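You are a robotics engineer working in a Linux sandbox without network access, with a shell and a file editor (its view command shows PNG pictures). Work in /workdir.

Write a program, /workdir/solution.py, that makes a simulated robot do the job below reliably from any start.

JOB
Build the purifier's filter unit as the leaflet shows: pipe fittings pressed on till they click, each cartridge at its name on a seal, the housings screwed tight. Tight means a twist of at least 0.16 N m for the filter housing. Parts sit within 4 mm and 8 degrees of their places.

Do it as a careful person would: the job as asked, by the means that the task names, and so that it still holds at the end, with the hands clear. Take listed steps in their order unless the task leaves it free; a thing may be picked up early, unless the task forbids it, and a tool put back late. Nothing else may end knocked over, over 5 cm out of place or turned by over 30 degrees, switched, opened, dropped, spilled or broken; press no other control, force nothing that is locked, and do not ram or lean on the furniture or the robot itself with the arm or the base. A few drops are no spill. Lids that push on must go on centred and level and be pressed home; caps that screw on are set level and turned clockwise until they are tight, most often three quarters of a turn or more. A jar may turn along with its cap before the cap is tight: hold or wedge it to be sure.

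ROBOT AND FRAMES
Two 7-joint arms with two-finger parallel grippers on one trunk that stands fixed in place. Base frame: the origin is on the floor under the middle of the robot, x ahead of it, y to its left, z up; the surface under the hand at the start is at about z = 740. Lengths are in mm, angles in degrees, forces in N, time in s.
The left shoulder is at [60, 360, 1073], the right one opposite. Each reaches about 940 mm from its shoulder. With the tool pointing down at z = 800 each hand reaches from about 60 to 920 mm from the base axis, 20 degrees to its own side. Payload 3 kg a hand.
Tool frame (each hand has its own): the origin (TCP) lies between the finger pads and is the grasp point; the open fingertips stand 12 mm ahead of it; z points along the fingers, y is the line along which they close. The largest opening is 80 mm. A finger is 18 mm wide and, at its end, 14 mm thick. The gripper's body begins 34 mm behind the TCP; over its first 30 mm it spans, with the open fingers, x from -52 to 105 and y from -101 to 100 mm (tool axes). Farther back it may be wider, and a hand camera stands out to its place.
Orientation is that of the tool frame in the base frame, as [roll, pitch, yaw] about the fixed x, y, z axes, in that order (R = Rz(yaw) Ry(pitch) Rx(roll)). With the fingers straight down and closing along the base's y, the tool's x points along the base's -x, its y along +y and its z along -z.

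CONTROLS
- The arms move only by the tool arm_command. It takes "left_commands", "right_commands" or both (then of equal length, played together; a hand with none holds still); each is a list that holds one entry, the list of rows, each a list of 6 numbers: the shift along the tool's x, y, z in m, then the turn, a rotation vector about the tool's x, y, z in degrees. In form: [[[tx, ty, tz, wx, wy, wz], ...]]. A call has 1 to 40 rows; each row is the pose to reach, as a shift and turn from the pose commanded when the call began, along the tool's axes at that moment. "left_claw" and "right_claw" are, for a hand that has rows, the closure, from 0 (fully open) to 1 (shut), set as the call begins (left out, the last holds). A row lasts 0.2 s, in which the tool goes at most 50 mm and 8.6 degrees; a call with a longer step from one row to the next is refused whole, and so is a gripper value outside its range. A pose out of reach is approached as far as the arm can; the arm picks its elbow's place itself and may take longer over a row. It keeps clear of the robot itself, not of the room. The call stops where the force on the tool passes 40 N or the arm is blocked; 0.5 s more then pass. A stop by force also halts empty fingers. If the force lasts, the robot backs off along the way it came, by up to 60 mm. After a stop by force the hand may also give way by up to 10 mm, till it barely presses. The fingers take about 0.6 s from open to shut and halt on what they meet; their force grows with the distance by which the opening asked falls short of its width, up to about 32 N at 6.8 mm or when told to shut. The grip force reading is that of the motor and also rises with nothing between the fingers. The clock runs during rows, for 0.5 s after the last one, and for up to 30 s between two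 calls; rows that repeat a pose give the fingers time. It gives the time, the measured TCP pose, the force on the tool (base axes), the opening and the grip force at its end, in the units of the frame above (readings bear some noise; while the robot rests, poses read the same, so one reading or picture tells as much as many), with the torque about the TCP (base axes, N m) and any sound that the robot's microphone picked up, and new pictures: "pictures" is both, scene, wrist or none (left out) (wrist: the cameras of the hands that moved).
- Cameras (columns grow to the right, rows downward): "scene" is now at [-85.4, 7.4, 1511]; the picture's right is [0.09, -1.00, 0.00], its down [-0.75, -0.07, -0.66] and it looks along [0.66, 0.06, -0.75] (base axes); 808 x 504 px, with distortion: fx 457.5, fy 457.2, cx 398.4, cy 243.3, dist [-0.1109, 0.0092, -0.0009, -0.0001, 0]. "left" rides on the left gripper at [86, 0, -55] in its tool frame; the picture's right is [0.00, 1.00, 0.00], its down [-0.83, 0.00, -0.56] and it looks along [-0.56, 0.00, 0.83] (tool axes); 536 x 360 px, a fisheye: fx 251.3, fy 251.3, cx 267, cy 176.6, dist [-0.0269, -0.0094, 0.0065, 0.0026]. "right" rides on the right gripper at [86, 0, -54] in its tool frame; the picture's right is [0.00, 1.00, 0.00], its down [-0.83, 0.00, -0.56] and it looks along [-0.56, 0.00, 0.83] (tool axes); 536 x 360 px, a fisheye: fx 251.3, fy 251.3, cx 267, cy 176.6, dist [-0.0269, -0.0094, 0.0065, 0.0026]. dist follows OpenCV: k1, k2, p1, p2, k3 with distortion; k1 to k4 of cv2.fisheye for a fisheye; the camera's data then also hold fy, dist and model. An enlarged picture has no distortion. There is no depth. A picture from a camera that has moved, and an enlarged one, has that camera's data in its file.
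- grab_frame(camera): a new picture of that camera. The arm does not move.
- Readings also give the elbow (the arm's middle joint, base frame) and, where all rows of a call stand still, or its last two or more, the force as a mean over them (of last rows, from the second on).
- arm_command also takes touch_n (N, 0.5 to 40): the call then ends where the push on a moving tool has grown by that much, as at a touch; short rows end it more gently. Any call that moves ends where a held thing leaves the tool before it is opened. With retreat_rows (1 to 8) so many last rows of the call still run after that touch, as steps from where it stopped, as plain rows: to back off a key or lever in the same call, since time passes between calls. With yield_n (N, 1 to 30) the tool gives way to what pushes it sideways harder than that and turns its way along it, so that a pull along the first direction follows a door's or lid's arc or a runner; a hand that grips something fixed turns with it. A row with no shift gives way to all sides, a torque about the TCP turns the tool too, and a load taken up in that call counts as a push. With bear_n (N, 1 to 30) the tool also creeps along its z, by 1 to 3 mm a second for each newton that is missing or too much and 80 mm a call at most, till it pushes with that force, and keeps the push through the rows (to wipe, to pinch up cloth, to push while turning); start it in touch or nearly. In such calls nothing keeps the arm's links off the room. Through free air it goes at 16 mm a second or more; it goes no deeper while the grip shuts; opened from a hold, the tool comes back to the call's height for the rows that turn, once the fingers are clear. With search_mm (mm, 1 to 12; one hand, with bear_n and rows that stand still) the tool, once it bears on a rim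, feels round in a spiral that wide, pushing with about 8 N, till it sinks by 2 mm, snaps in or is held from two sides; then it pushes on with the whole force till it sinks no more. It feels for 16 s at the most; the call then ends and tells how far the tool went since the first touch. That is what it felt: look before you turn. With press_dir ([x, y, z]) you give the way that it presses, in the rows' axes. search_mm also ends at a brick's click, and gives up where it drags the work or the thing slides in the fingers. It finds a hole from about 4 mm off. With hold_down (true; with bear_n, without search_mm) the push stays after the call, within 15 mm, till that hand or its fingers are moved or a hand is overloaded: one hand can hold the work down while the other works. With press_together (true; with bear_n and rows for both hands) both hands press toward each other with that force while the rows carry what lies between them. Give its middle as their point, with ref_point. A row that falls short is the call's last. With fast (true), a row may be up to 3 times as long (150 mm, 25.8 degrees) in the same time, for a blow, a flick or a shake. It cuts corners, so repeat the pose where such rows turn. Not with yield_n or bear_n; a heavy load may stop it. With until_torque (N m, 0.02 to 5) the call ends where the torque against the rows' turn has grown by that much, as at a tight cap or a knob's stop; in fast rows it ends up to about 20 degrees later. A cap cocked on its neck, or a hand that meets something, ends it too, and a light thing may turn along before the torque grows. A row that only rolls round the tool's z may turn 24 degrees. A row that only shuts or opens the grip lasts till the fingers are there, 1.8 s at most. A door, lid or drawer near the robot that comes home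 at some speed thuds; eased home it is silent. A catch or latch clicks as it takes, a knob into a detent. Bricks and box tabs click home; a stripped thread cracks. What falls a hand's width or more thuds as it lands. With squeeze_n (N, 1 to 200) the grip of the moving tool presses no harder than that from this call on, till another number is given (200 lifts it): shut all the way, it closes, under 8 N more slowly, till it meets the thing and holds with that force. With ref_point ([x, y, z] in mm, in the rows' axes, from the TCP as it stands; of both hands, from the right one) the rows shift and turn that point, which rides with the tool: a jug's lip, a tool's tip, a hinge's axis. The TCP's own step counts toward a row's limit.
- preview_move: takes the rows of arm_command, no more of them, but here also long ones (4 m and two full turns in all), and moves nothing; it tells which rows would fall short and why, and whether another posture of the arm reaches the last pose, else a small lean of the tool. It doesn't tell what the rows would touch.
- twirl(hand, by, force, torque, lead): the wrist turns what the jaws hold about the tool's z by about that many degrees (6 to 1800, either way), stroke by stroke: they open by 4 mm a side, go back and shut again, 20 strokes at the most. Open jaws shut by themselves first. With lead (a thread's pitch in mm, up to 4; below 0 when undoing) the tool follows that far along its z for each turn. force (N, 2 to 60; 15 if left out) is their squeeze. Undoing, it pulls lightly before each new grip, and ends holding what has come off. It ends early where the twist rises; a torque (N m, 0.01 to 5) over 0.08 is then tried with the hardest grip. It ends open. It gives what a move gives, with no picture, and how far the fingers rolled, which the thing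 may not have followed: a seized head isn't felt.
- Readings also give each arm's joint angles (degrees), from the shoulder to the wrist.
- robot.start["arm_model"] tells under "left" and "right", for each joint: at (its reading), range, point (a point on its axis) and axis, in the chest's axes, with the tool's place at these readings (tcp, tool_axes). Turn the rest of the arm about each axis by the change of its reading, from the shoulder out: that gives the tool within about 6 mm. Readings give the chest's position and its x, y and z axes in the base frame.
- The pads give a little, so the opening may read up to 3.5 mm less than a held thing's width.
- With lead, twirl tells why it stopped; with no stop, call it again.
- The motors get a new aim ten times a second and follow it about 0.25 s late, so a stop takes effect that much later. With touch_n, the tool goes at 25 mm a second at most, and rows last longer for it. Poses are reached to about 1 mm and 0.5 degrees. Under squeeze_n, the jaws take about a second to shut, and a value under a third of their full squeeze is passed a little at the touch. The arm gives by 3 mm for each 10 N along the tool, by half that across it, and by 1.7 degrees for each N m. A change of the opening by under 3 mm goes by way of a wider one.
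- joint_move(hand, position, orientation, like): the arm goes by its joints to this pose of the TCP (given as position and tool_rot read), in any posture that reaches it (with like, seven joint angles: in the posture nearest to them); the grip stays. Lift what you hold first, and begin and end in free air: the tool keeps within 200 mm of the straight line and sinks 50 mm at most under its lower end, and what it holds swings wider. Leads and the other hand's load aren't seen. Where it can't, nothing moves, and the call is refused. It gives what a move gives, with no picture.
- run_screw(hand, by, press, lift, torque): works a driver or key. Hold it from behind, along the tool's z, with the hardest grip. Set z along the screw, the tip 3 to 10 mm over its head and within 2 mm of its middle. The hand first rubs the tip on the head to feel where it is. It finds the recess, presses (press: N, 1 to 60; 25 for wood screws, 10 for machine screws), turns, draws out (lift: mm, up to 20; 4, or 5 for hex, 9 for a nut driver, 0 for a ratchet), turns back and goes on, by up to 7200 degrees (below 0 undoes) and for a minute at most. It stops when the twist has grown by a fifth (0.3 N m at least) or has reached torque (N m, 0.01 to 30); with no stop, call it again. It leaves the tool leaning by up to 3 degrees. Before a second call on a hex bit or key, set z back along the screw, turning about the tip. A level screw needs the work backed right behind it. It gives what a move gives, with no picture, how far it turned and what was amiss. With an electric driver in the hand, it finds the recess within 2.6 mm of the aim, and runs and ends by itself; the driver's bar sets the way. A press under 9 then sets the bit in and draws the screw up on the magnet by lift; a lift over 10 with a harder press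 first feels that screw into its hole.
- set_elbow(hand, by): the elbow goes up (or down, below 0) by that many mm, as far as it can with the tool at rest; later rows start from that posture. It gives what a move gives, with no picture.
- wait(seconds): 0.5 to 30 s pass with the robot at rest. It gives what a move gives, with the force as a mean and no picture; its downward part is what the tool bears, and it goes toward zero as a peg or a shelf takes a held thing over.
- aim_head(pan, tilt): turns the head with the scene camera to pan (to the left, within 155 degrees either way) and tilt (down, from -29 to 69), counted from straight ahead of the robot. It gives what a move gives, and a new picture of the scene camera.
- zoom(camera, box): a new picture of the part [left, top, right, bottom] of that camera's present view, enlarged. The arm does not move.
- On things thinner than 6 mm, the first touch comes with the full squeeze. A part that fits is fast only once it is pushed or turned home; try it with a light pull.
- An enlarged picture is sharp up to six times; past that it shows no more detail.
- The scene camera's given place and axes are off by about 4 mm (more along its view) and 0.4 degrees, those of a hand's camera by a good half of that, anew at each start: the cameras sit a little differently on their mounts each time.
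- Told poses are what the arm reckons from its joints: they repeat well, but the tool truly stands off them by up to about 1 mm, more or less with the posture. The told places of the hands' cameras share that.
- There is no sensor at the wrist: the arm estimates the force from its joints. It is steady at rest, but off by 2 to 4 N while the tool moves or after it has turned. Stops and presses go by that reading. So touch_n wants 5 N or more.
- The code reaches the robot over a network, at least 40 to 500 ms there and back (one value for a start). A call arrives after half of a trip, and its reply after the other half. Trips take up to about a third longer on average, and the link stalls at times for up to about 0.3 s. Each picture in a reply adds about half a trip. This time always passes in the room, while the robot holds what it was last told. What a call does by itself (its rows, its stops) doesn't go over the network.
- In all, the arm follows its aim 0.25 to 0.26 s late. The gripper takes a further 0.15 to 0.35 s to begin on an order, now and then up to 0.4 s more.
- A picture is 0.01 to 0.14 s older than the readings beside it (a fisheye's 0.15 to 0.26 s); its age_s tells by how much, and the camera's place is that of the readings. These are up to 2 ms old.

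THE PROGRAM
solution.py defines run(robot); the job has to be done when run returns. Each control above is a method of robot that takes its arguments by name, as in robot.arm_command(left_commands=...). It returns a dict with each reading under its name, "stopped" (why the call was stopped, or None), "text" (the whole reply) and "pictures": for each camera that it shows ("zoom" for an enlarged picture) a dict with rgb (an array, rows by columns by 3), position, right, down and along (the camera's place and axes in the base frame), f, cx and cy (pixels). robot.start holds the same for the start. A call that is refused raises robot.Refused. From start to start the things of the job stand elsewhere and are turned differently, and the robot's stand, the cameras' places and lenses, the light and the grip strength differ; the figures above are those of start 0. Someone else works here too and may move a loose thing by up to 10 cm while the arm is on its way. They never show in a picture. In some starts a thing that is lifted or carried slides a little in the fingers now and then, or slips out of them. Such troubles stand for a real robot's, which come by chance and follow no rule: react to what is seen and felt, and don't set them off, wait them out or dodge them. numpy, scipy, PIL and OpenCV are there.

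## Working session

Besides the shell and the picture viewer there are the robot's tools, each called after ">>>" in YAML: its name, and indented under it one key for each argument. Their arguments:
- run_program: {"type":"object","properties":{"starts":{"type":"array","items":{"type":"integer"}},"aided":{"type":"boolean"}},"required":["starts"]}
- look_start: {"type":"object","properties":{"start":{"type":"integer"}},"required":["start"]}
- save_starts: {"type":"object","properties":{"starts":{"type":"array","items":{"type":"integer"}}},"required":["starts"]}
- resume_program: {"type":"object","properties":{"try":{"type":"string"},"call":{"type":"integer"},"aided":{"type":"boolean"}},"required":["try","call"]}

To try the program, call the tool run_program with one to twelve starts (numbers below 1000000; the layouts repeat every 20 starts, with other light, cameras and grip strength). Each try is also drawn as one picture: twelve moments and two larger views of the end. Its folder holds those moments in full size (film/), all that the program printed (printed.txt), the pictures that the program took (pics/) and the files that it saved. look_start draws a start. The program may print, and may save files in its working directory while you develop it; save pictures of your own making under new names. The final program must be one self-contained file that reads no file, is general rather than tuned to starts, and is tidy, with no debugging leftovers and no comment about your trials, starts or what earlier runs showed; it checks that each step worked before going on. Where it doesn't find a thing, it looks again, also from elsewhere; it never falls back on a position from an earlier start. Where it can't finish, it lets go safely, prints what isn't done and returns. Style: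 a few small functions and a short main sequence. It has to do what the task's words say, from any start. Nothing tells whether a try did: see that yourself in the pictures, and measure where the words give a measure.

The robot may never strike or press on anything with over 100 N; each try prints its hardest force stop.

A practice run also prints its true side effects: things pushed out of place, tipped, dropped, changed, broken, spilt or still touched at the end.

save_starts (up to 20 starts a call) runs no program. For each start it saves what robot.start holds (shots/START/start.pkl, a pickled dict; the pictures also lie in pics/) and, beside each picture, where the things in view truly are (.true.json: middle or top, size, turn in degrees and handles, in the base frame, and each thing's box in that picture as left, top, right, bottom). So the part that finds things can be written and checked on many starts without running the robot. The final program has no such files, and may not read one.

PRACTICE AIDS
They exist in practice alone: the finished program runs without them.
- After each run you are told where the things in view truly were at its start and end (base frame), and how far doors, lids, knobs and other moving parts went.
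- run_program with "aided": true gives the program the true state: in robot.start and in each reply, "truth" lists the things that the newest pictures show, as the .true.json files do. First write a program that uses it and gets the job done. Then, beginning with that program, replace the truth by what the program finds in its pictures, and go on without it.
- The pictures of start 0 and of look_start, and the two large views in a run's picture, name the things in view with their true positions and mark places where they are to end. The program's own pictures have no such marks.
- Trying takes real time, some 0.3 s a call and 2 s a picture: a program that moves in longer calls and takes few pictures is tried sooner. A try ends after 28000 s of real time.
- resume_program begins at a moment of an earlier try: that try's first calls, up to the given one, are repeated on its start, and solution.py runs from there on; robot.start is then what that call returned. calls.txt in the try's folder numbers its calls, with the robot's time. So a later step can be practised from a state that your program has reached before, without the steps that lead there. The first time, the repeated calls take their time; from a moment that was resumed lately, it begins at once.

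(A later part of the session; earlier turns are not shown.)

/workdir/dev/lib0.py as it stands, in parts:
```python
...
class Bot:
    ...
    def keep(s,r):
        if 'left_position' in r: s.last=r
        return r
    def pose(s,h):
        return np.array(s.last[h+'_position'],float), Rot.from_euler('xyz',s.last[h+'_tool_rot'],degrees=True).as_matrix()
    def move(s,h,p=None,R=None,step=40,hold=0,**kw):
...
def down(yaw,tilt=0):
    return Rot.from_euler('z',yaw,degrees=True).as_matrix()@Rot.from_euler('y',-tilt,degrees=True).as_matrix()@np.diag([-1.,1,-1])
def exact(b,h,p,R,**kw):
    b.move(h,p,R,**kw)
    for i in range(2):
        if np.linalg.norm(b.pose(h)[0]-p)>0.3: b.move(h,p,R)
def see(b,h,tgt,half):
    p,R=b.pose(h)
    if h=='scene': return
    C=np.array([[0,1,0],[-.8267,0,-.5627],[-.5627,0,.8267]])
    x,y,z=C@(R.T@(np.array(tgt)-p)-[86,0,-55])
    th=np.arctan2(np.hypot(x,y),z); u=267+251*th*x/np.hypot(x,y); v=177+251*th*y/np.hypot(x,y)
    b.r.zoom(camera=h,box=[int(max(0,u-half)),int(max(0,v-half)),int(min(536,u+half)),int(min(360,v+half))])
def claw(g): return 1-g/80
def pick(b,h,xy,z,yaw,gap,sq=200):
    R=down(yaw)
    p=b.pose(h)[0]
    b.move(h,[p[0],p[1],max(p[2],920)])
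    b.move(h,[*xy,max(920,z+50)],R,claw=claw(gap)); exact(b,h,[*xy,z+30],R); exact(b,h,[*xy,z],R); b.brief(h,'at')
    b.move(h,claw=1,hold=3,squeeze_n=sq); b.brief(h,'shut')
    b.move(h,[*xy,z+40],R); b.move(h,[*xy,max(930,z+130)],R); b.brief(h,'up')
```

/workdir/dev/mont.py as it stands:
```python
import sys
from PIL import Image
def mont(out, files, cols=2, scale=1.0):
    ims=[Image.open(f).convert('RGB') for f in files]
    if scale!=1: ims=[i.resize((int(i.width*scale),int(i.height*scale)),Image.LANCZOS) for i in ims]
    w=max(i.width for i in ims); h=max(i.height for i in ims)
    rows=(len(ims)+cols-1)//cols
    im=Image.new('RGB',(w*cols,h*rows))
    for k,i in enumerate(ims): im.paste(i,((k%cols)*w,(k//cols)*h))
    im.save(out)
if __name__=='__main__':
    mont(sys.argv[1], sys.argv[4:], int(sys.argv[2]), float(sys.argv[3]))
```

```bash
cd /workdir
P=runs/006_start; python3 dev/mont.py dev/a.png 2 1 ${P}3/pics/002_zoom.png ${P}13/pics/002_zoom.png;  python3 dev/mont.py dev/b.png 3 1 ${P}3/pics/00{5,9}_left.png ${P}3/pics/009_right.png;  python3 dev/mont.py dev/c.png 3 1 ${P}13/pics/00{3,6,7}_zoom.png; cat ${P}3/pics/002_zoom.json ${P}13/pics/00{3,6}_zoom.json
```

```text
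{"position": [-81.7, 6.1, 1517.0], "right": [0.0735, -0.9973, 0.0], "down": [-0.6987, -0.0515, -0.7136], "along": [0.7117, 0.0524, -0.7006], "f": 800.1, "cx": 405.7, "cy": 189.8, "age_s": 0.017}{"position": [243.1, 599.0, 1104.2], "right": [0.0025, 1.0, 0.0001], "down": [0.826, -0.0021, 0.5637], "along": [0.5637, -0.0013, -0.826], "f": 394.3, "cx": 265.0, "cy": 112.1, "age_s": 0.238}{"position": [354.3, 198.8, 1053.1], "right": [-0.0013, 1.0, -0.002], "down": [0.8274, 0.0022, 0.5617], "along": [0.5617, -0.0009, -0.8274], "f": 321.3, "cx": 265.2, "cy": 166.8, "age_s": 0.228}Traceback (most recent call last):
  File "/workdir/dev/mont.py", line 12, in <module>
    mont(sys.argv[1], sys.argv[4:], int(sys.argv[2]), float(sys.argv[3]))
    ~~~~^^^^^^^^^^^^^^^^^^^^^^^^^^^^^^^^^^^^^^^^^^^^^^^^^^^^^^^^^^^^^^^^^
  File "/workdir/dev/mont.py", line 4, in mont
    ims=[Image.open(f).convert('RGB') for f in files]
         ~~~~~~~~~~^^^
    fp = builtins.open(filename, "rb")
FileNotFoundError: [Errno 2] No such file or directory: 'runs/006_start3/pics/009_left.png'
```

View /workdir/dev/a.png

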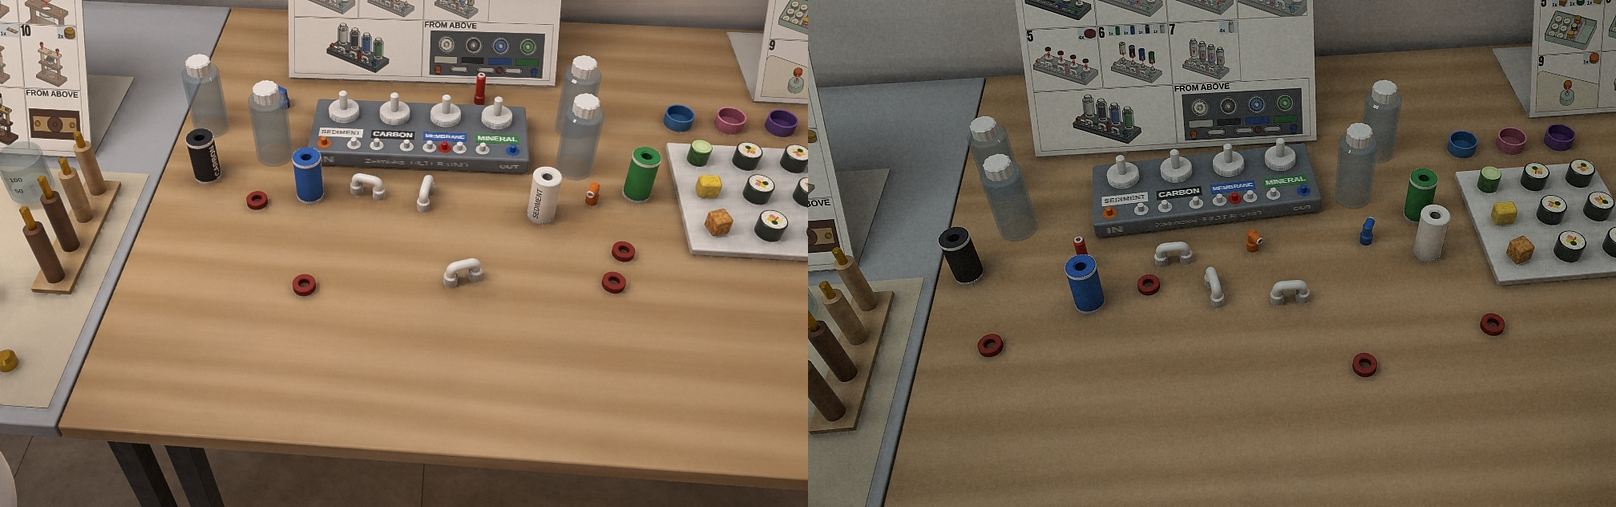

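View /workdir/dev/b.png

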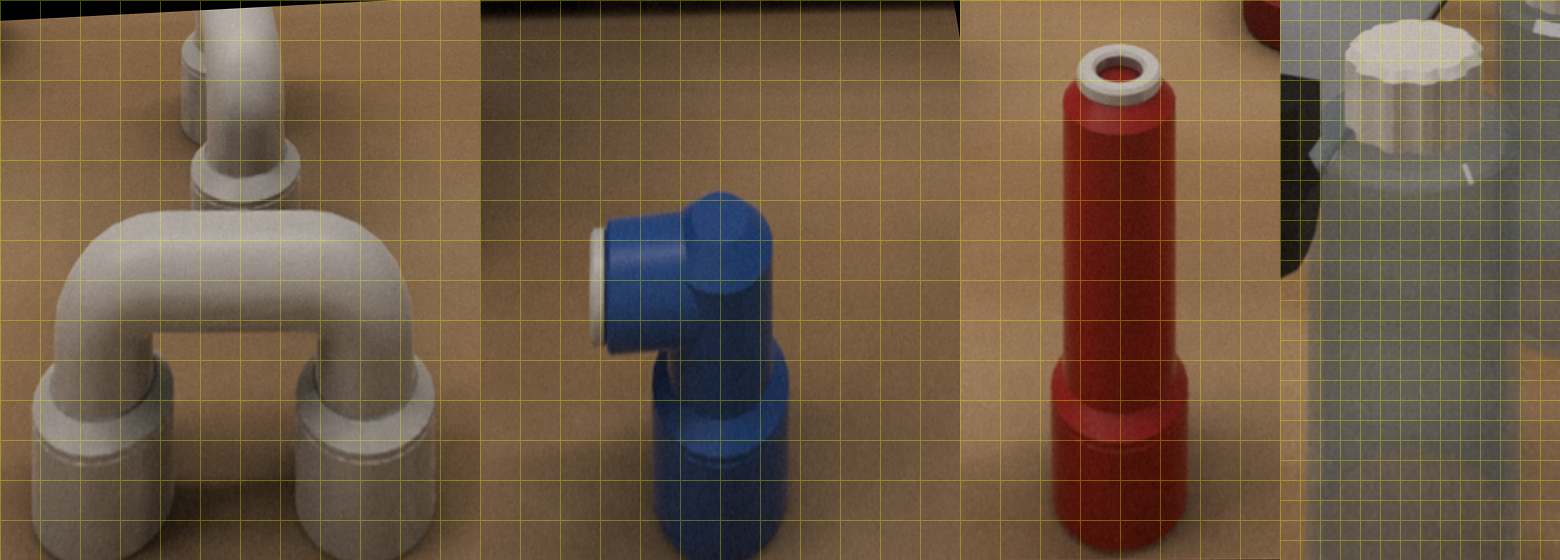

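View /workdir/dev/c.png

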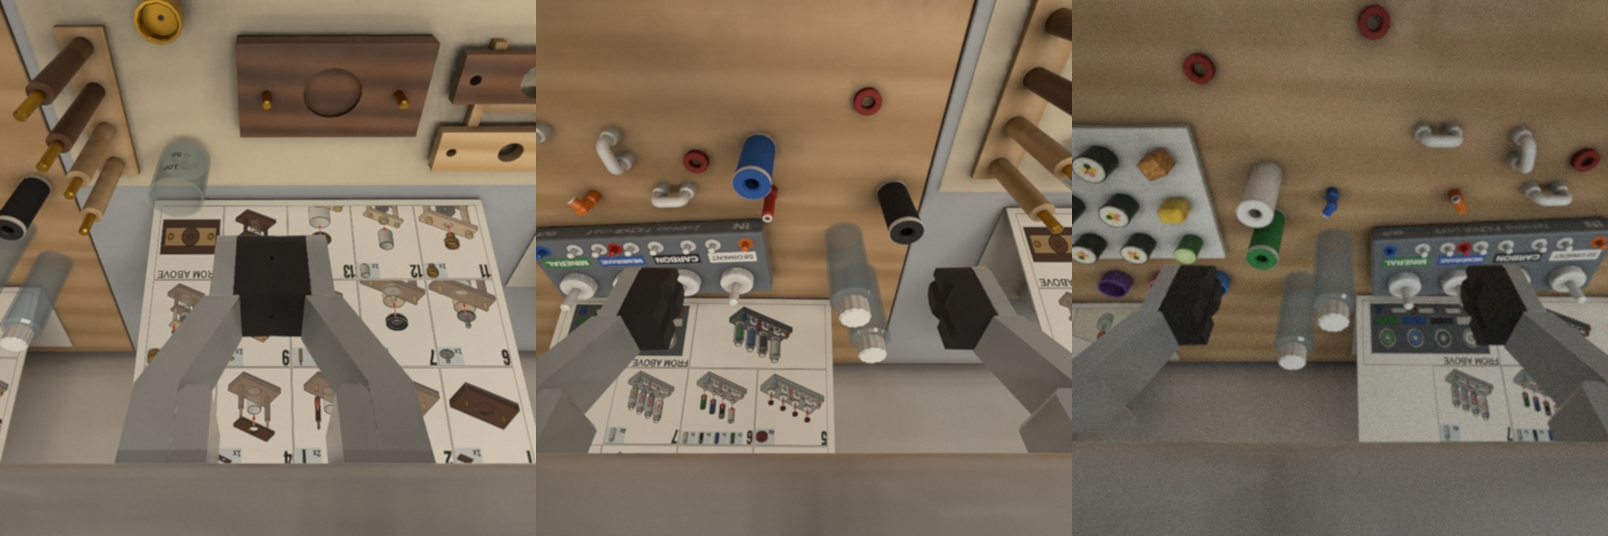

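```bash
cd /workdir; cat > dev/e5.py <<'E'
def brief(s,h,tag=''):
    r=s.last
    extra=[l[:150] for l in r['text'].split('\n') if not l.startswith(('left_','right_','chest','head','t:','left joints','right joints','stops so','truth'))]
    print(tag,r['t'],r[h+'_position'],r[h+'_tool_rot'],'F',r[h+'_wrist_force'],'M',r[h+'_moment'],'gap',r[h+'_finger_gap'],r[h+'_gripper_force'],'q7',r[h+'_joint angles'][6],extra,file=open('log.txt','a'))
Bot.brief=brief
def say(*a): print(*a,file=open('log.txt','a'))
def things(b,name,near):
    T=b.r.grab_frame(camera='scene')['truth']
    t=min([t for t in T if name in t['name']],key=lambda t:np.hypot(t['centre'][0]-near[0],t['centre'][1]-near[1])); say(t); return t
def roll(b,h,deg,**kw):
    n=int(np.ceil(abs(deg)/23.9)); 
    if 'claw' in kw: kw[h+'_claw']=kw.pop('claw')
    return b.keep(b.r.arm_command(**{h+'_commands':[[[0,0,0,0,0,deg*i/n] for i in range(1,n+1)]]},**kw))
def seat(b,h,xy,post,yaw):
    pick(b,h,xy,858.5,yaw,46); R=down(yaw)
    b.move(h,[*post,990],R); exact(b,h,[*post,915],R)
    b.move(h,[*post,885],step=3,touch_n=6); b.brief(h,'touch')
def run(robot):
    b=Bot(robot); h='left'
    bx,by,_=[t for t in robot.start['truth'] if 'base' in t['name']][0]['centre']
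    if (bx,by)==(683,13):
        b.move('right',[400,-400,1020]); seat(b,h,[653,265],[705,124],80)
        for i in range(7):
            r=roll(b,h,280,bear_n=6,until_torque=0.25); b.brief(h,'stroke')
            if r['stopped']: break
            b.move(h,claw=claw(42)); roll(b,h,-280); b.brief(h,'back'); b.move(h,claw=1); b.brief(h,'shut')
        things(b,'housing',[705,124]); things(b,'base',[705,124])
        for i in range(8):
            b.move(h,R=b.pose(h)[1]@Rot.from_euler('z',3,degrees=True).as_matrix(),hold=2); b.brief(h,'step')
            if i%2: things(b,'housing',[705,124]); things(b,'base',[705,124])
        b.move(h,claw=claw(42),hold=2); b.brief(h,'open'); b.move(h,[705,124,980])
    elif (bx,by)==(682,-7):
        b.move('right',[400,-400,1020])
        post=[704-0.65,30.4]
        R=down(0); b.move(h,[*post,950],R,claw=claw(30)); exact(b,h,[*post,820],R); b.move(h,[*post,798],R,step=8); b.move(h,claw=1); b.brief(h,'post')
        for i in range(3):
            b.move(h,b.pose(h)[0]+[-24,0,0],step=5); b.brief(h,'drag'); things(b,'base',post)
        b.move(h,claw=claw(30)); b.move(h,b.pose(h)[0]+[0,0,140])
        t=things(b,'base',post); a=np.radians(t['yaw'])
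        post=np.array(t['centre'][:2])-37*np.array([np.cos(a),np.sin(a)])+22*np.array([-np.sin(a),np.cos(a)])
        seat(b,h,[766,195],post,70)
        for i in range(3):
            r=roll(b,h,280,bear_n=6,until_torque=0.25); b.brief(h,'stroke')
            b.move(h,claw=claw(42)); roll(b,h,-280); b.move(h,claw=1)
        b.keep(robot.twirl(hand=h,by=720,force=25,torque=0.25,lead=3)); b.brief(h,'twirl')
        things(b,'housing',post); things(b,'base',post)
        b.keep(robot.twirl(hand=h,by=90,force=25,torque=0.25,lead=3)); b.brief(h,'twirl')
        things(b,'housing',post); things(b,'base',post); b.move(h,[*post,980])
    elif (bx,by)==(738,96):
        h='right'; b.move('left',[400,500,1020])
        az=np.degrees(np.arctan2(-171+360,926-60)); R=down(az,40)
        b.move(h,[800,-200,1000],R,claw=claw(50)); b.brief(h,'a')
        b.move(h,[926,-171,920],R); b.brief(h,'b'); see(b,h,[926,-171,850],70)
        exact(b,h,[926,-171,880],R); exact(b,h,[926,-171,861],R); b.brief(h,'c'); b.move(h,claw=1); b.brief(h,'shut'); see(b,h,[926,-171,830],90)
        b.move(h,[910,-171,900],R); b.move(h,[850,-230,1000],R); b.brief(h,'up'); things(b,'housing',[850,-230]); see(b,h,b.pose(h)[0]+[0,0,-40],90)
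        b.move(h,[480,-150,1000],R); b.brief(h,'near'); b.move(h,[480,-150,870],R); b.move(h,[480,-150,850],R,step=3,touch_n=6); b.brief(h,'set'); things(b,'housing',[480,-150])
        b.move(h,claw=claw(50)); b.move(h,[480,-150,950]); things(b,'housing',[480,-150])
        R=down(0,-25); b.move(h,[644,-106,950],R,claw=claw(50)); exact(b,h,[644,-106,830],R); b.move(h,[644,-106,803],R,step=8); b.move(h,claw=1); b.brief(h,'cart'); b.move(h,[644,-106,900],R); things(b,'sediment',[644,-106])
        b.move(h,[644,-106,820],R);b.move(h,[644,-106,790],R,step=3,touch_n=6); b.brief(h,'set'); things(b,'sediment',[644,-106]); b.move(h,claw=claw(50)); b.move(h,[644,-106,950],R)
        R=down(0,20); b.move(h,[598,-200,950],R,claw=claw(44)); exact(b,h,[598,-200,790],R); b.move(h,[598,-200,745],R,step=3,touch_n=6); b.brief(h,'table'); b.move(h,b.pose(h)[0]+[0,0,1.5],claw=1);  b.move(h,[598,-200,850],R); b.brief(h,'seal'); things(b,'seal',[598,-200]); see(b,h,b.pose(h)[0]+[0,0,-8],50)
        b.move(h,[598,-200,765],R); b.move(h,claw=claw(44)); b.move(h,[598,-200,950],R)
    else:
        b.move('right',[400,-400,1020]); rng=np.random.default_rng(0)
        cmd=b.pose(h)
        def go(p,R,n,hold=0,**kw):
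            nonlocal cmd
            d=cmd[1].T@(p-cmd[0]); w=Rot.from_matrix(cmd[1].T@R).as_rotvec(degrees=True)
            n=max(n,int(np.linalg.norm(d)/48+1),int(np.linalg.norm(w)/8+1))
            rows=[list(d*i/n/1000)+list(w*i/n) for i in range(1,n+1)]; rows+=[rows[-1]]*hold
            b.keep(robot.arm_command(left_commands=[rows],**kw)); cmd=(p,R)
            q,Q=b.pose(h); say(n,hold,b.last['t'],np.round(q-p,1),np.round(Rot.from_matrix(Q@R.T).as_rotvec(degrees=True),2),b.last['left_wrist_force'],b.last['stopped'])
        for i in range(6):
            p=np.array([rng.uniform(500,760),rng.uniform(0,250),1000.]); R=down(rng.uniform(-60,60)); say('new',p)
            go(p,R,1); go(p,R,1,3); p=p-[0,0,60]; go(p,R,2); p=p-[0,0,20]; go(p,R,5,1); p=p+[1,-1,0]; go(p,R,1); p=p+[-.5,.5,0]; go(p,R,1); go(p-[0,0,15],R,3,touch_n=6)
        for p,R in (([900,100,900],down(0)),([860,360,800],down(0)),([600,100,1000],down(135)),([600,100,900],down(0,60)),([600,100,900],down(0,-60))):
            p0,R0=cmd
            r=robot.preview_move(left_commands=[[list(R0.T@(p-p0)/1000)+list(Rot.from_matrix(R0.T@R).as_rotvec(degrees=True))]]); say(r)
E
cat dev/lib0.py dev/e5.py > solution.py
```

```text
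(no output)
```

>>> run_program:
  starts: [0,1,18,9]
  aided: true

```text
start 0: the program ran to its end; ended at 39 s after 38 calls; force stops 0; side effects: none; picture: runs/007_start0/film.png
truly, at the start (base frame, mm): filter base middle [683.0, 13.0, 774.0], turned -90.0 degrees; rubber seal middle [479.0, 130.0, 745.0], turned -145.0 degrees; sediment cartridge middle [569.0, -233.0, 776.0], turned -21.0 degrees; rubber seal middle [568.0, -41.0, 745.0], turned 40.0 degrees; carbon cartridge middle [527.0, 293.0, 776.0], turned -108.0 degrees; rubber seal middle [557.0, 177.0, 745.0], turned -178.0 degrees; membrane cartridge middle [583.0, 84.0, 776.0], turned 85.0 degrees; rubber seal middle [405.0, -273.0, 745.0], turned 121.0 degrees; mineral cartridge middle [648.0, -281.0, 776.0], turned -151.0 degrees; filter housing middle [653.0, 265.0, 800.0], turned -149.0 degrees; filter housing middle [745.0, -219.0, 800.0], turned -83.0 degrees; filter housing middle [743.0, 238.0, 800.0], turned -101.0 degrees; filter housing middle [838.0, -296.0, 800.0], turned -135.0 degrees; link pipe middle [528.0, -103.0, 757.0], turned 5.0 degrees; link pipe middle [426.0, 12.0, 757.0], turned 24.0 degrees; link pipe middle [470.0, -103.0, 757.0], turned -95.0 degrees
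truly, at the end (base frame, mm): filter base middle [683.0, 13.0, 774.0], turned -90.0 degrees; rubber seal middle [479.0, 130.0, 745.0], turned -145.0 degrees; sediment cartridge middle [569.0, -233.0, 776.0], turned -21.0 degrees; rubber seal middle [568.0, -41.0, 745.0], turned 40.0 degrees; carbon cartridge middle [527.0, 293.0, 776.0], turned -108.0 degrees; rubber seal middle [557.0, 177.0, 745.0], turned -178.0 degrees; membrane cartridge middle [583.0, 84.0, 776.0], turned 85.0 degrees; rubber seal middle [405.0, -273.0, 745.0], turned 121.0 degrees; mineral cartridge middle [648.0, -281.0, 776.0], turned -151.0 degrees; filter housing middle [706.0, 124.0, 835.0], turned 87.0 degrees; filter housing middle [745.0, -219.0, 800.0], turned -83.0 degrees; filter housing middle [743.0, 238.0, 800.0], turned -101.0 degrees; filter housing middle [838.0, -296.0, 800.0], turned -135.0 degrees; link pipe middle [528.0, -103.0, 757.0], turned 5.0 degrees; link pipe middle [426.0, 12.0, 757.0], turned 24.0 degrees; link pipe middle [470.0, -103.0, 757.0], turned -95.0 degrees

start 1: the program ran to its end; ended at 133 s after 51 calls; force stops 0; side effects: none; picture: runs/007_start1/film.png
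truly, at the start (base frame, mm): filter base middle [682.0, -7.0, 774.0], turned -89.0 degrees; rubber seal middle [538.0, 144.0, 745.0], turned -72.0 degrees; sediment cartridge middle [555.0, -159.0, 776.0], turned 134.0 degrees; rubber seal middle [437.0, -247.0, 745.0], turned 74.0 degrees; carbon cartridge middle [676.0, 293.0, 776.0], turned -136.0 degrees; rubber seal middle [357.0, 158.0, 745.0], turned 156.0 degrees; membrane cartridge middle [661.0, 207.0, 776.0], turned -52.0 degrees; rubber seal middle [602.0, -327.0, 745.0], turned -56.0 degrees; mineral cartridge middle [752.0, -299.0, 776.0], turned -157.0 degrees; filter housing middle [766.0, 195.0, 800.0], turned -101.0 degrees; filter housing middle [615.0, -253.0, 800.0], turned 131.0 degrees; filter housing middle [781.0, 300.0, 800.0], turned -169.0 degrees; filter housing middle [839.0, -330.0, 800.0], turned 79.0 degrees; link pipe middle [518.0, 89.0, 757.0], turned -142.0 degrees; link pipe middle [469.0, -109.0, 757.0], turned 68.0 degrees; link pipe middle [383.0, -127.0, 757.0], turned -63.0 degrees
truly, at the end (base frame, mm): filter base middle [625.0, -11.0, 774.0], turned -73.0 degrees; rubber seal middle [538.0, 144.0, 745.0], turned -72.0 degrees; sediment cartridge middle [555.0, -159.0, 776.0], turned 134.0 degrees; rubber seal middle [437.0, -247.0, 745.0], turned 74.0 degrees; carbon cartridge middle [676.0, 293.0, 776.0], turned -136.0 degrees; rubber seal middle [357.0, 158.0, 745.0], turned 156.0 degrees; membrane cartridge middle [661.0, 207.0, 776.0], turned -52.0 degrees; rubber seal middle [602.0, -327.0, 745.0], turned -56.0 degrees; mineral cartridge middle [752.0, -299.0, 776.0], turned -157.0 degrees; filter housing middle [637.0, 32.0, 828.0], turned 82.0 degrees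; filter housing middle [615.0, -253.0, 800.0], turned 131.0 degrees; filter housing middle [781.0, 300.0, 800.0], turned -169.0 degrees; filter housing middle [839.0, -330.0, 800.0], turned 79.0 degrees; link pipe middle [508.0, 85.0, 757.0], turned -136.0 degrees; link pipe middle [469.0, -109.0, 757.0], turned 68.0 degrees; link pipe middle [383.0, -127.0, 757.0], turned -63.0 degrees

start 18: the program ran to its end; ended at 54 s after 47 calls; force stops 4, the hardest at 49 N; side effects: none; picture: runs/007_start18/film.png
truly, at the start (base frame, mm): filter base middle [738.0, 96.0, 774.0], turned 91.0 degrees; rubber seal middle [529.0, 229.0, 745.0], turned -176.0 degrees; sediment cartridge middle [644.0, -106.0, 776.0], turned -84.0 degrees; rubber seal middle [534.0, -14.0, 745.0], turned 7.0 degrees; carbon cartridge middle [698.0, 425.0, 776.0], turned -162.0 degrees; rubber seal middle [545.0, 359.0, 745.0], turned 133.0 degrees; membrane cartridge middle [620.0, 229.0, 776.0], turned -64.0 degrees; rubber seal middle [598.0, -200.0, 745.0], turned -65.0 degrees; mineral cartridge middle [800.0, -183.0, 776.0], turned 99.0 degrees; filter housing middle [674.0, 318.0, 800.0], turned 151.0 degrees; filter housing middle [713.0, -134.0, 800.0], turned -69.0 degrees; filter housing middle [799.0, 380.0, 800.0], turned 30.0 degrees; filter housing middle [926.0, -171.0, 800.0], turned -87.0 degrees; link pipe middle [495.0, 160.0, 757.0], turned 7.0 degrees; link pipe middle [568.0, 141.0, 757.0], turned 24.0 degrees; link pipe middle [522.0, 56.0, 757.0], turned 14.0 degrees
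truly, at the end (base frame, mm): filter base middle [738.0, 96.0, 774.0], turned 91.0 degrees; rubber seal middle [529.0, 229.0, 745.0], turned -176.0 degrees; sediment cartridge middle [644.0, -106.0, 776.0], turned -84.0 degrees; rubber seal middle [534.0, -14.0, 745.0], turned 7.0 degrees; carbon cartridge middle [698.0, 425.0, 776.0], turned -162.0 degrees; rubber seal middle [545.0, 359.0, 745.0], turned 133.0 degrees; membrane cartridge middle [620.0, 229.0, 776.0], turned -64.0 degrees; rubber seal middle [598.0, -200.0, 745.0], turned -66.0 degrees; mineral cartridge middle [800.0, -183.0, 776.0], turned 99.0 degrees; filter housing middle [674.0, 318.0, 800.0], turned 151.0 degrees; filter housing middle [713.0, -134.0, 800.0], turned -70.0 degrees; filter housing middle [799.0, 380.0, 800.0], turned 30.0 degrees; filter housing middle [480.0, -150.0, 800.0], turned -87.0 degrees; link pipe middle [495.0, 160.0, 757.0], turned 7.0 degrees; link pipe middle [568.0, 141.0, 757.0], turned 24.0 degrees; link pipe middle [522.0, 56.0, 757.0], turned 14.0 degrees

start 9: the program ran to its end; ended at 65 s after 48 calls; force stops 0; side effects: none; picture: runs/007_start9/film.png
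truly, at the start (base frame, mm): filter base middle [725.0, 47.0, 774.0], turned -90.0 degrees; rubber seal middle [453.0, 240.0, 745.0], turned 21.0 degrees; sediment cartridge middle [606.0, -42.0, 776.0], turned -164.0 degrees; rubber seal middle [478.0, -188.0, 745.0], turned 49.0 degrees; carbon cartridge middle [592.0, 296.0, 776.0], turned -60.0 degrees; rubber seal middle [383.0, 199.0, 745.0], turned 36.0 degrees; membrane cartridge middle [600.0, 37.0, 776.0], turned 118.0 degrees; rubber seal middle [566.0, -243.0, 745.0], turned 17.0 degrees; mineral cartridge middle [638.0, -223.0, 776.0], turned -114.0 degrees; filter housing middle [721.0, 309.0, 800.0], turned -85.0 degrees; filter housing middle [751.0, -163.0, 800.0], turned 53.0 degrees; filter housing middle [830.0, 289.0, 800.0], turned -69.0 degrees; filter housing middle [751.0, -262.0, 800.0], turned -87.0 degrees; link pipe middle [565.0, 106.0, 757.0], turned -173.0 degrees; link pipe middle [463.0, -6.0, 757.0], turned -82.0 degrees; link pipe middle [538.0, -40.0, 757.0], turned 97.0 degrees
truly, at the end (base frame, mm): filter base middle [725.0, 47.0, 774.0], turned -90.0 degrees; rubber seal middle [453.0, 240.0, 745.0], turned 21.0 degrees; sediment cartridge middle [606.0, -42.0, 776.0], turned -164.0 degrees; rubber seal middle [478.0, -188.0, 745.0], turned 49.0 degrees; carbon cartridge middle [592.0, 296.0, 776.0], turned -60.0 degrees; rubber seal middle [383.0, 199.0, 745.0], turned 36.0 degrees; membrane cartridge middle [600.0, 37.0, 776.0], turned 118.0 degrees; rubber seal middle [566.0, -243.0, 745.0], turned 17.0 degrees; mineral cartridge middle [638.0, -223.0, 776.0], turned -114.0 degrees; filter housing middle [721.0, 309.0, 800.0], turned -85.0 degrees; filter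 housing middle [751.0, -163.0, 800.0], turned 53.0 degrees; filter housing middle [830.0, 289.0, 800.0], turned -69.0 degrees; filter housing middle [751.0, -262.0, 800.0], turned -87.0 degrees; link pipe middle [565.0, 106.0, 757.0], turned -173.0 degrees; link pipe middle [463.0, -6.0, 757.0], turned -82.0 degrees; link pipe middle [538.0, -40.0, 757.0], turned 97.0 degrees
```

```bash
cd /workdir; for s in 0 1; do echo == $s; cat runs/007_start$s/log.txt | sed "s/'size.*'yaw'/yaw/; s/'foot.*//"; done
```

```text
== 0
at 10.2 [653.6, 264.9, 858.6] [179.9, 0.3, -100.0] F [-2.4, -2.3, -0.9] M [0.24, -0.19, -0.14] gap 46.0 0.1 q7 90.3 []
shut 12.0 [653.6, 264.9, 858.5] [180.0, 0.3, -100.0] F [-2.1, -2.1, -0.5] M [0.25, -0.21, -0.2] gap 33.1 31.8 q7 90.3 []
up 14.3 [652.3, 265.1, 988.8] [179.9, -0.2, -100.0] F [-1.3, -2.6, -1.6] M [0.36, -0.05, -0.13] gap 33.1 31.7 q7 89.3 []
touch 21.3 [706.3, 124.6, 893.8] [-179.8, 0.2, -99.7] F [4.3, 0.5, 0.3] M [0.06, -0.04, -0.02] gap 33.1 32.2 q7 102.1 ["stopped in row 10 (left hand): the force on the tool changed by as much as was asked; the commanded pose now lies on the row's line, as far along as t"]
stroke 23.6 [707.1, 123.4, 893.3] [-179.9, 0.2, 160.6] F [2.7, 3.9, -0.1] M [-0.2, 0.02, 0.31] gap 33.1 31.6 q7 9.7 ['stopped in row 5 (left hand): the torque grew by the amount asked; the commanded pose is now the measured one']
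{'name': 'filter housing', 'centre': [706.0, 124.0, 835.0], yaw: 111.0, 'tilt': 0, 
{'name': 'filter base', 'centre': [683.0, 13.0, 774.0], yaw: -90.0, 'tilt': 0, 
step 25.3 [707.1, 123.4, 893.3] [-179.9, 0.2, 157.4] F [1.7, 3.8, 0.5] M [-0.28, -0.03, 0.2] gap 33.1 32.4 q7 6.7 []
step 26.6 [707.1, 123.4, 893.3] [-179.9, 0.2, 154.3] F [1.1, 4.4, -0.7] M [-0.29, -0.07, 0.32] gap 33.1 31.5 q7 3.9 []
{'name': 'filter housing', 'centre': [706.0, 124.0, 835.0], yaw: 105.0, 'tilt': 0, 
{'name': 'filter base', 'centre': [683.0, 13.0, 774.0], yaw: -90.0, 'tilt': 0, 
step 28.3 [707.1, 123.3, 893.3] [-179.9, 0.2, 151.5] F [2.2, 4.2, -1.4] M [-0.4, 0.09, 0.16] gap 33.1 31.8 q7 1.2 []
step 29.6 [707.1, 123.3, 893.2] [-179.9, 0.2, 148.3] F [1.3, 2.5, -1.6] M [-0.34, 0.06, 0.31] gap 33.1 32.3 q7 -1.7 []
{'name': 'filter housing', 'centre': [706.0, 124.0, 835.0], yaw: 99.0, 'tilt': 0, 
{'name': 'filter base', 'centre': [683.0, 13.0, 774.0], yaw: -90.0, 'tilt': 0, 
step 31.4 [707.1, 123.3, 893.2] [-179.9, 0.2, 145.6] F [0.0, 2.7, -1.3] M [-0.19, -0.04, 0.36] gap 33.1 32.0 q7 -4.2 []
step 32.6 [707.0, 123.2, 893.2] [-179.9, 0.2, 142.4] F [0.9, 3.3, -0.8] M [-0.26, 0.02, 0.22] gap 33.1 32.5 q7 -7.1 []
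{'name': 'filter housing', 'centre': [706.0, 124.0, 835.0], yaw: 93.0, 'tilt': 0, 
{'name': 'filter base', 'centre': [683.0, 13.0, 774.0], yaw: -90.0, 'tilt': 0, 
step 34.4 [707.0, 123.2, 893.2] [-179.9, 0.2, 139.6] F [1.6, 4.1, -1.5] M [-0.42, 0.04, 0.19] gap 33.1 31.9 q7 -9.8 []
step 35.6 [707.0, 123.2, 893.1] [-179.9, 0.2, 136.4] F [1.0, 3.8, -2.0] M [-0.38, 0.05, 0.17] gap 33.1 32.0 q7 -12.7 []
{'name': 'filter housing', 'centre': [706.0, 124.0, 835.0], yaw: 87.0, 'tilt': 0, 
{'name': 'filter base', 'centre': [683.0, 13.0, 774.0], yaw: -90.0, 'tilt': 0, 
open 37.5 [707.0, 123.2, 893.1] [-179.9, 0.2, 136.4] F [1.0, 4.5, -2.0] M [-0.44, 0.03, 0.13] gap 42.2 0.1 q7 -12.7 []
== 1
post 11.4 [703.8, 30.7, 797.6] [179.8, 0.0, -179.9] F [0.8, 1.1, 0.4] M [-0.23, 0.19, -0.07] gap 12.0 33.9 q7 30.8 []
drag 13.3 [681.6, 32.3, 797.7] [179.9, 0.1, -179.7] F [7.2, 3.5, -0.7] M [-0.37, 0.46, 0.2] gap 12.0 33.8 q7 31.9 []
{'name': 'filter base', 'centre': [664.0, -7.0, 774.0], yaw: -83.0, 'tilt': 0, 
drag 16.0 [657.7, 32.3, 797.5] [-180.0, 0.2, -179.5] F [7.0, 3.3, -0.5] M [-0.08, 0.19, 0.0] gap 11.6 34.3 q7 33.3 []
{'name': 'filter base', 'centre': [645.0, -9.0, 774.0], yaw: -78.0, 'tilt': 0, 
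drag 18.6 [633.8, 31.8, 797.5] [-180.0, 0.1, -179.5] F [8.8, 2.2, -0.7] M [-0.26, 0.37, 0.16] gap 12.0 34.0 q7 34.6 []
{'name': 'filter base', 'centre': [625.0, -11.0, 774.0], yaw: -73.0, 'tilt': 0, 
{'name': 'filter base', 'centre': [625.0, -11.0, 774.0], yaw: -73.0, 'tilt': 0, 
at 34.5 [765.8, 194.6, 858.3] [-179.9, 0.1, -110.0] F [0.7, 1.7, -0.9] M [-0.23, 0.09, 0.21] gap 45.6 0.0 q7 80.0 []
shut 36.6 [765.6, 194.6, 858.4] [-180.0, 0.1, -110.0] F [1.2, 1.0, -0.8] M [-0.06, 0.27, 0.09] gap 32.8 33.5 q7 80.0 []
up 39.5 [766.0, 195.4, 987.7] [-179.9, -0.4, -110.0] F [0.0, 0.7, -2.1] M [-0.14, 0.03, 0.05] gap 32.8 33.8 q7 80.3 []
touch 48.2 [636.3, 31.2, 894.1] [-179.9, -0.1, -109.9] F [2.3, -1.4, 0.7] M [0.14, -0.05, -0.03] gap 32.8 33.5 q7 98.0 ["stopped in row 10 (left hand): the force on the tool changed by as much as was asked; the commanded pose now lies on the row's line, as far along as t"]
stroke 54.2 [636.9, 31.5, 891.9] [-179.9, -0.1, -30.3] F [4.5, -5.1, 4.0] M [0.06, 0.07, -0.23] gap 32.8 33.2 q7 -160.0 []
stroke 65.9 [637.3, 31.4, 888.3] [-180.0, -0.3, -30.1] F [8.0, -8.7, 4.8] M [0.18, -0.14, 0.09] gap 33.2 33.7 q7 -160.1 []
stroke 77.6 [637.1, 31.6, 883.7] [-179.8, 0.0, -30.1] F [7.7, -7.7, 6.1] M [0.21, 0.09, -0.1] gap 32.8 33.9 q7 -160.1 []
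twirl 114.7 [636.7, 31.9, 883.2] [-179.7, 0.8, 140.2] F [1.0, -4.8, 1.9] M [0.14, -0.02, -0.04] gap 51.2 0.2 q7 -5.2 ['fingers rolled: 338.0', 'strokes: 4', 'stopped: the twist at the wrist rose to the torque asked for']
{'name': 'filter housing', 'centre': [637.0, 32.0, 828.0], yaw: 88.0, 'tilt': 0, 
{'name': 'filter base', 'centre': [625.0, -11.0, 774.0], yaw: -73.0, 'tilt': 0, 
twirl 129.8 [637.0, 31.7, 883.2] [-179.8, 0.8, 135.4] F [0.7, -4.3, 1.8] M [-0.08, -0.04, -0.06] gap 51.2 0.0 q7 -9.6 ['fingers rolled: 2.0', 'strokes: 2', 'stopped: the twist at the wrist rose to the torque asked for']
{'name': 'filter housing', 'centre': [637.0, 32.0, 828.0], yaw: 82.0, 'tilt': 0, 
{'name': 'filter base', 'centre': [625.0, -11.0, 774.0], yaw: -73.0, 'tilt': 0, 
```

```bash
cd /workdir; for s in 18 9; do echo == $s; cat runs/007_start$s/log.txt | sed "s/'size.*'yaw'/yaw/; s/'foot.*//" | cut -c1-420 | sed 's/ M \[[^]]*\]//' ; done;  python3 dev/mont.py dev/a.png 3 0.7 runs/007_start18/pics/*zoom.png
```

```text
== 18
a 4.4 [799.6, -200.5, 999.8] [-179.8, 39.6, -167.5] F [-2.7, 1.3, 1.2] gap 49.9 0.1 q7 6.7 []
b 5.9 [926.3, -170.2, 921.1] [179.6, 40.4, -168.0] F [-1.6, 0.0, -0.7] gap 49.9 0.0 q7 4.4 []
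c 10.2 [926.0, -170.8, 860.9] [-179.8, 40.0, -167.6] F [-2.2, 0.8, 0.9] gap 49.9 0.0 q7 4.7 []
shut 11.9 [926.0, -170.8, 860.9] [-179.8, 40.0, -167.6] F [-2.0, 0.7, 0.5] gap 32.9 32.0 q7 4.7 []
up 14.7 [850.5, -231.1, 999.8] [179.7, 40.1, -167.6] F [-2.3, 0.4, -0.4] gap 32.9 32.1 q7 0.1 []
{'name': 'filter housing', 'centre': [850.0, -231.0, 938.0], yaw: -87.0, 'tilt': 1, 
near 17.8 [479.3, -149.4, 1001.3] [179.8, 39.9, -167.8] F [-0.9, 0.4, -0.3] gap 32.9 31.9 q7 89.5 []
set 21.2 [480.9, -150.4, 861.2] [-179.9, 40.2, -167.7] F [-0.3, -0.7, 0.5] gap 32.9 31.8 q7 113.1 ["stopped in row 5 (right hand): the force on the tool changed by as much as was asked; the commanded pose now lies on the row's line, as far along as t"]
{'name': 'filter housing', 'centre': [480.0, -150.0, 800.0], yaw: -87.0, 'tilt': 0, 
{'name': 'filter housing', 'centre': [480.0, -150.0, 800.0], yaw: -87.0, 'tilt': 0, 
cart 32.6 [650.2, -101.6, 835.2] [-179.6, -20.6, 179.6] F [1.7, -2.0, 0.1] gap 0.0 23.8 q7 46.6 []
{'name': 'sediment cartridge', 'centre': [644.0, -106.0, 776.0], yaw: -84.0, 'tilt': 0, 
set 36.0 [644.1, -104.6, 841.0] [180.0, -24.6, -180.0] F [0.0, 1.0, 1.4] gap 0.0 0.2 q7 45.3 ["stopped in row 2 (right hand): the force on the tool changed by as much as was asked; the commanded pose now lies on the row's line, as far along as t"]
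{'name': 'sediment cartridge', 'centre': [644.0, -106.0, 776.0], yaw: -84.0, 'tilt': 0, 
table 46.9 [598.5, -200.2, 755.0] [179.9, 20.1, -179.9] F [0.4, -0.8, -0.1] gap 44.4 0.0 q7 85.0 ["stopped in row 15 (right hand): the force on the tool changed by as much as was asked; the commanded pose now lies on the row's line, as far along as "]
seal 49.4 [597.0, -200.4, 849.9] [179.9, 20.0, -179.9] F [0.1, 0.7, -0.4] gap 26.9 31.9 q7 76.6 []
{'name': 'rubber seal', 'centre': [596.0, -200.0, 841.0], yaw: -66.0, 'tilt': 1, 
== 9
new [ 665.6100387    67.44667844 1000.        ]
7 0 4.2 [-0.2 -0.7  0.2] [-0.11  0.16 -0.22] [1.2, -1.8, 2.4] None
1 3 5.7 [-0.1  0.3  0.4] [-0.2   0.11 -0.02] [0.5, -2.3, 2.5] None
2 0 6.8 [-0.   0.3 -0.1] [-0.14  0.02  0.08] [1.0, -3.0, 1.2] None
5 1 8.7 [0.4 0.5 0.3] [-0.08 -0.06 -0.02] [2.3, -2.0, 2.1] None
1 0 9.6 [ 0.2  0.1 -0.3] [-0.08 -0.06 -0.02] [1.5, -2.1, 1.5] None
1 0 10.5 [ 0.4 -0.3  0.3] [-0.08 -0.06 -0.02] [2.5, -2.7, 1.9] None
3 0 11.8 [-0.  -0.2  0.2] [-0.08 -0.06 -0.02] [-1.6, 1.7, 2.3] None
new [ 504.29718524  203.3175598  1000.        ]
14 0 15.3 [0.2 0.2 0.1] [-0.15  0.13  0.47] [-5.0, 4.1, -6.2] None
1 3 16.9 [ 0.2  0.1 -0.4] [-0.09  0.21  0.17] [-4.6, 4.3, -5.8] None
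2 0 17.9 [-0.1 -0.   0.3] [-0.15  0.13  0.17] [-4.4, 2.8, -4.2] None
5 1 19.9 [ 0.1 -0.4 -0.4] [-0.09  0.21  0.17] [-3.1, 5.2, -1.7] None
1 0 20.8 [-0.2 -0.3 -0.3] [-0.09  0.21  0.17] [-3.2, 6.0, -3.0] None
1 0 21.8 [ 0.5  0.3 -0.1] [-0.09  0.21  0.17] [-2.9, 5.0, -3.2] None
3 0 23.1 [0.1 0.4 0.2] [-0.09  0.21  0.17] [-0.2, 1.4, 0.8] None
new [ 657.7253017   182.37414025 1000.        ]
6 0 25.0 [0.6 0.  0.7] [ 0.29  0.13 -0.04] [0.0, -2.8, 0.5] None
1 3 26.5 [0.1 0.  0.4] [0.2  0.02 0.27] [0.2, -2.5, -0.2] None
2 0 27.6 [-0.2 -0.2 -0.3] [0.2  0.02 0.27] [-0.6, -2.2, 2.3] None
5 1 29.5 [ 0.4 -0.5  0.3] [0.2  0.02 0.27] [0.1, -2.8, 1.3] None
1 0 30.6 [ 0.3 -0.3 -0.3] [0.2  0.02 0.27] [-0.1, -2.1, 0.6] None
1 0 31.6 [0.8 0.  0.4] [0.2  0.02 0.27] [-0.4, -2.0, 0.8] None
3 0 32.9 [-0.2 -0.2  0. ] [0.2  0.02 0.27] [0.8, 0.1, -0.3] None
new [ 743.11883018  203.96338853 1000.        ]
9 0 35.4 [ 0.3 -0.6  0.7] [-0.01  0.22 -0.33] [1.9, 0.0, 0.9] None
1 3 37.0 [ 0.2 -0.5  0.3] [ 0.04  0.14 -0.13] [2.3, -0.4, 0.8] None
2 0 38.2 [ 0.5 -0.4  0.6] [ 0.04  0.14 -0.13] [2.9, -3.4, 1.5] None
5 1 40.1 [0.5 0.  0.1] [ 0.04  0.14 -0.13] [4.5, -1.8, 0.6] None
1 0 41.1 [ 0.5 -0.1  0.4] [ 0.04  0.14 -0.13] [4.3, -1.7, 0.1] None
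1 0 42.0 [ 1.  -0.6  0.2] [ 0.04  0.14 -0.13] [4.4, -1.7, 0.2] None
3 0 43.4 [-0.  -0.4  0.4] [-0.01  0.22 -0.13] [-1.0, -1.2, 2.5] None
new [ 722.92511191    8.39639383 1000.        ]
11 0 46.3 [-0.   0.5  0.1] [0.   0.   0.24] [-6.2, 2.7, -0.2] None
1 3 47.9 [ 0.1 -0.2 -0.4] [-0.09 -0.05  0.04] [-7.3, 3.1, -0.5] None
2 0 49.0 [ 0.5 -0.1  0.6] [-0.09 -0.05  0.04] [-2.1, 1.4, -0.4] None
5 1 50.9 [ 0.1 -0.1  0.4] [-0.09 -0.05  0.04] [-3.4, 4.4, -1.2] None
1 0 51.9 [0.1 0.  0.5] [-0.09 -0.05  0.04] [-3.9, 4.2, -1.5] None
1 0 52.8 [ 0.7 -0.5  0.5] [-0.09 -0.05  0.04] [-3.6, 4.1, -1.9] None
3 0 54.1 [0.2 0.2 0.1] [-0.09 -0.05  0.04] [-1.3, 0.4, 1.1] None
new [ 545.67046136  215.79473059 1000.        ]
7 0 56.4 [-0.3  0.   0.1] [ 0.01 -0.1  -0.08] [0.9, -2.4, -0.2] None
1 3 57.9 [-0.1 -0.2  0. ] [ 0.01 -0.1  -0.08] [0.5, -2.4, -0.7] None
2 0 59.1 [ 0.5 -0.2  0.4] [ 0.01 -0.1   0.02] [-0.2, -3.0, 1.9] None
5 1 61.0 [ 0.2 -0.3  0.3] [ 0.01 -0.1   0.02] [-0.4, -2.1, 2.9] None
1 0 61.9 [ 0.3 -0.5  0.5] [ 0.01 -0.1   0.02] [0.0, -1.7, 2.5] None
1 0 62.9 [ 0.  -0.1  0.5] [ 0.01 -0.1  -0.08] [0.2, -2.4, 1.3] None
3 0 64.2 [-0.1  0.1 -0.4] [ 0.01 -0.1   0.02] [-0.2, 0.0, 2.1] None
{'stopped': None, 'text': 'left hand would fall short: row 1 (row 1: the arm is stretched; short by 73.0 mm and 1.0 degrees; no clear posture reaches the last pose from here)', 'left hand would fall short': 'row 1 (row 1: the arm is stretched; short by 73.0 mm and 1.0 degrees; no clear posture reaches the last pose from here)', 'truth': [{'name': 'filter base', 'centre': [725.0, 47.0, 774.0], yaw: 97.0, 'tilt': 0, 
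{'stopped': None, 'text': 'every row is in reach', 'every row is in reach': '', 'truth': [{'name': 'filter base', 'centre': [725.0, 47.0, 774.0], yaw: 97.0, 'tilt': 0, 
{'stopped': None, 'text': 'every row is in reach', 'every row is in reach': '', 'truth': [{'name': 'filter base', 'centre': [725.0, 47.0, 774.0], yaw: 97.0, 'tilt': 0, 
{'stopped': None, 'text': 'every row is in reach', 'every row is in reach': '', 'truth': [{'name': 'filter base', 'centre': [725.0, 47.0, 774.0], yaw: 97.0, 'tilt': 0, 
{'stopped': None, 'text': 'every row is in reach', 'every row is in reach': '', 'truth': [{'name': 'filter base', 'centre': [725.0, 47.0, 774.0], yaw: 97.0, 'tilt': 0, 
```

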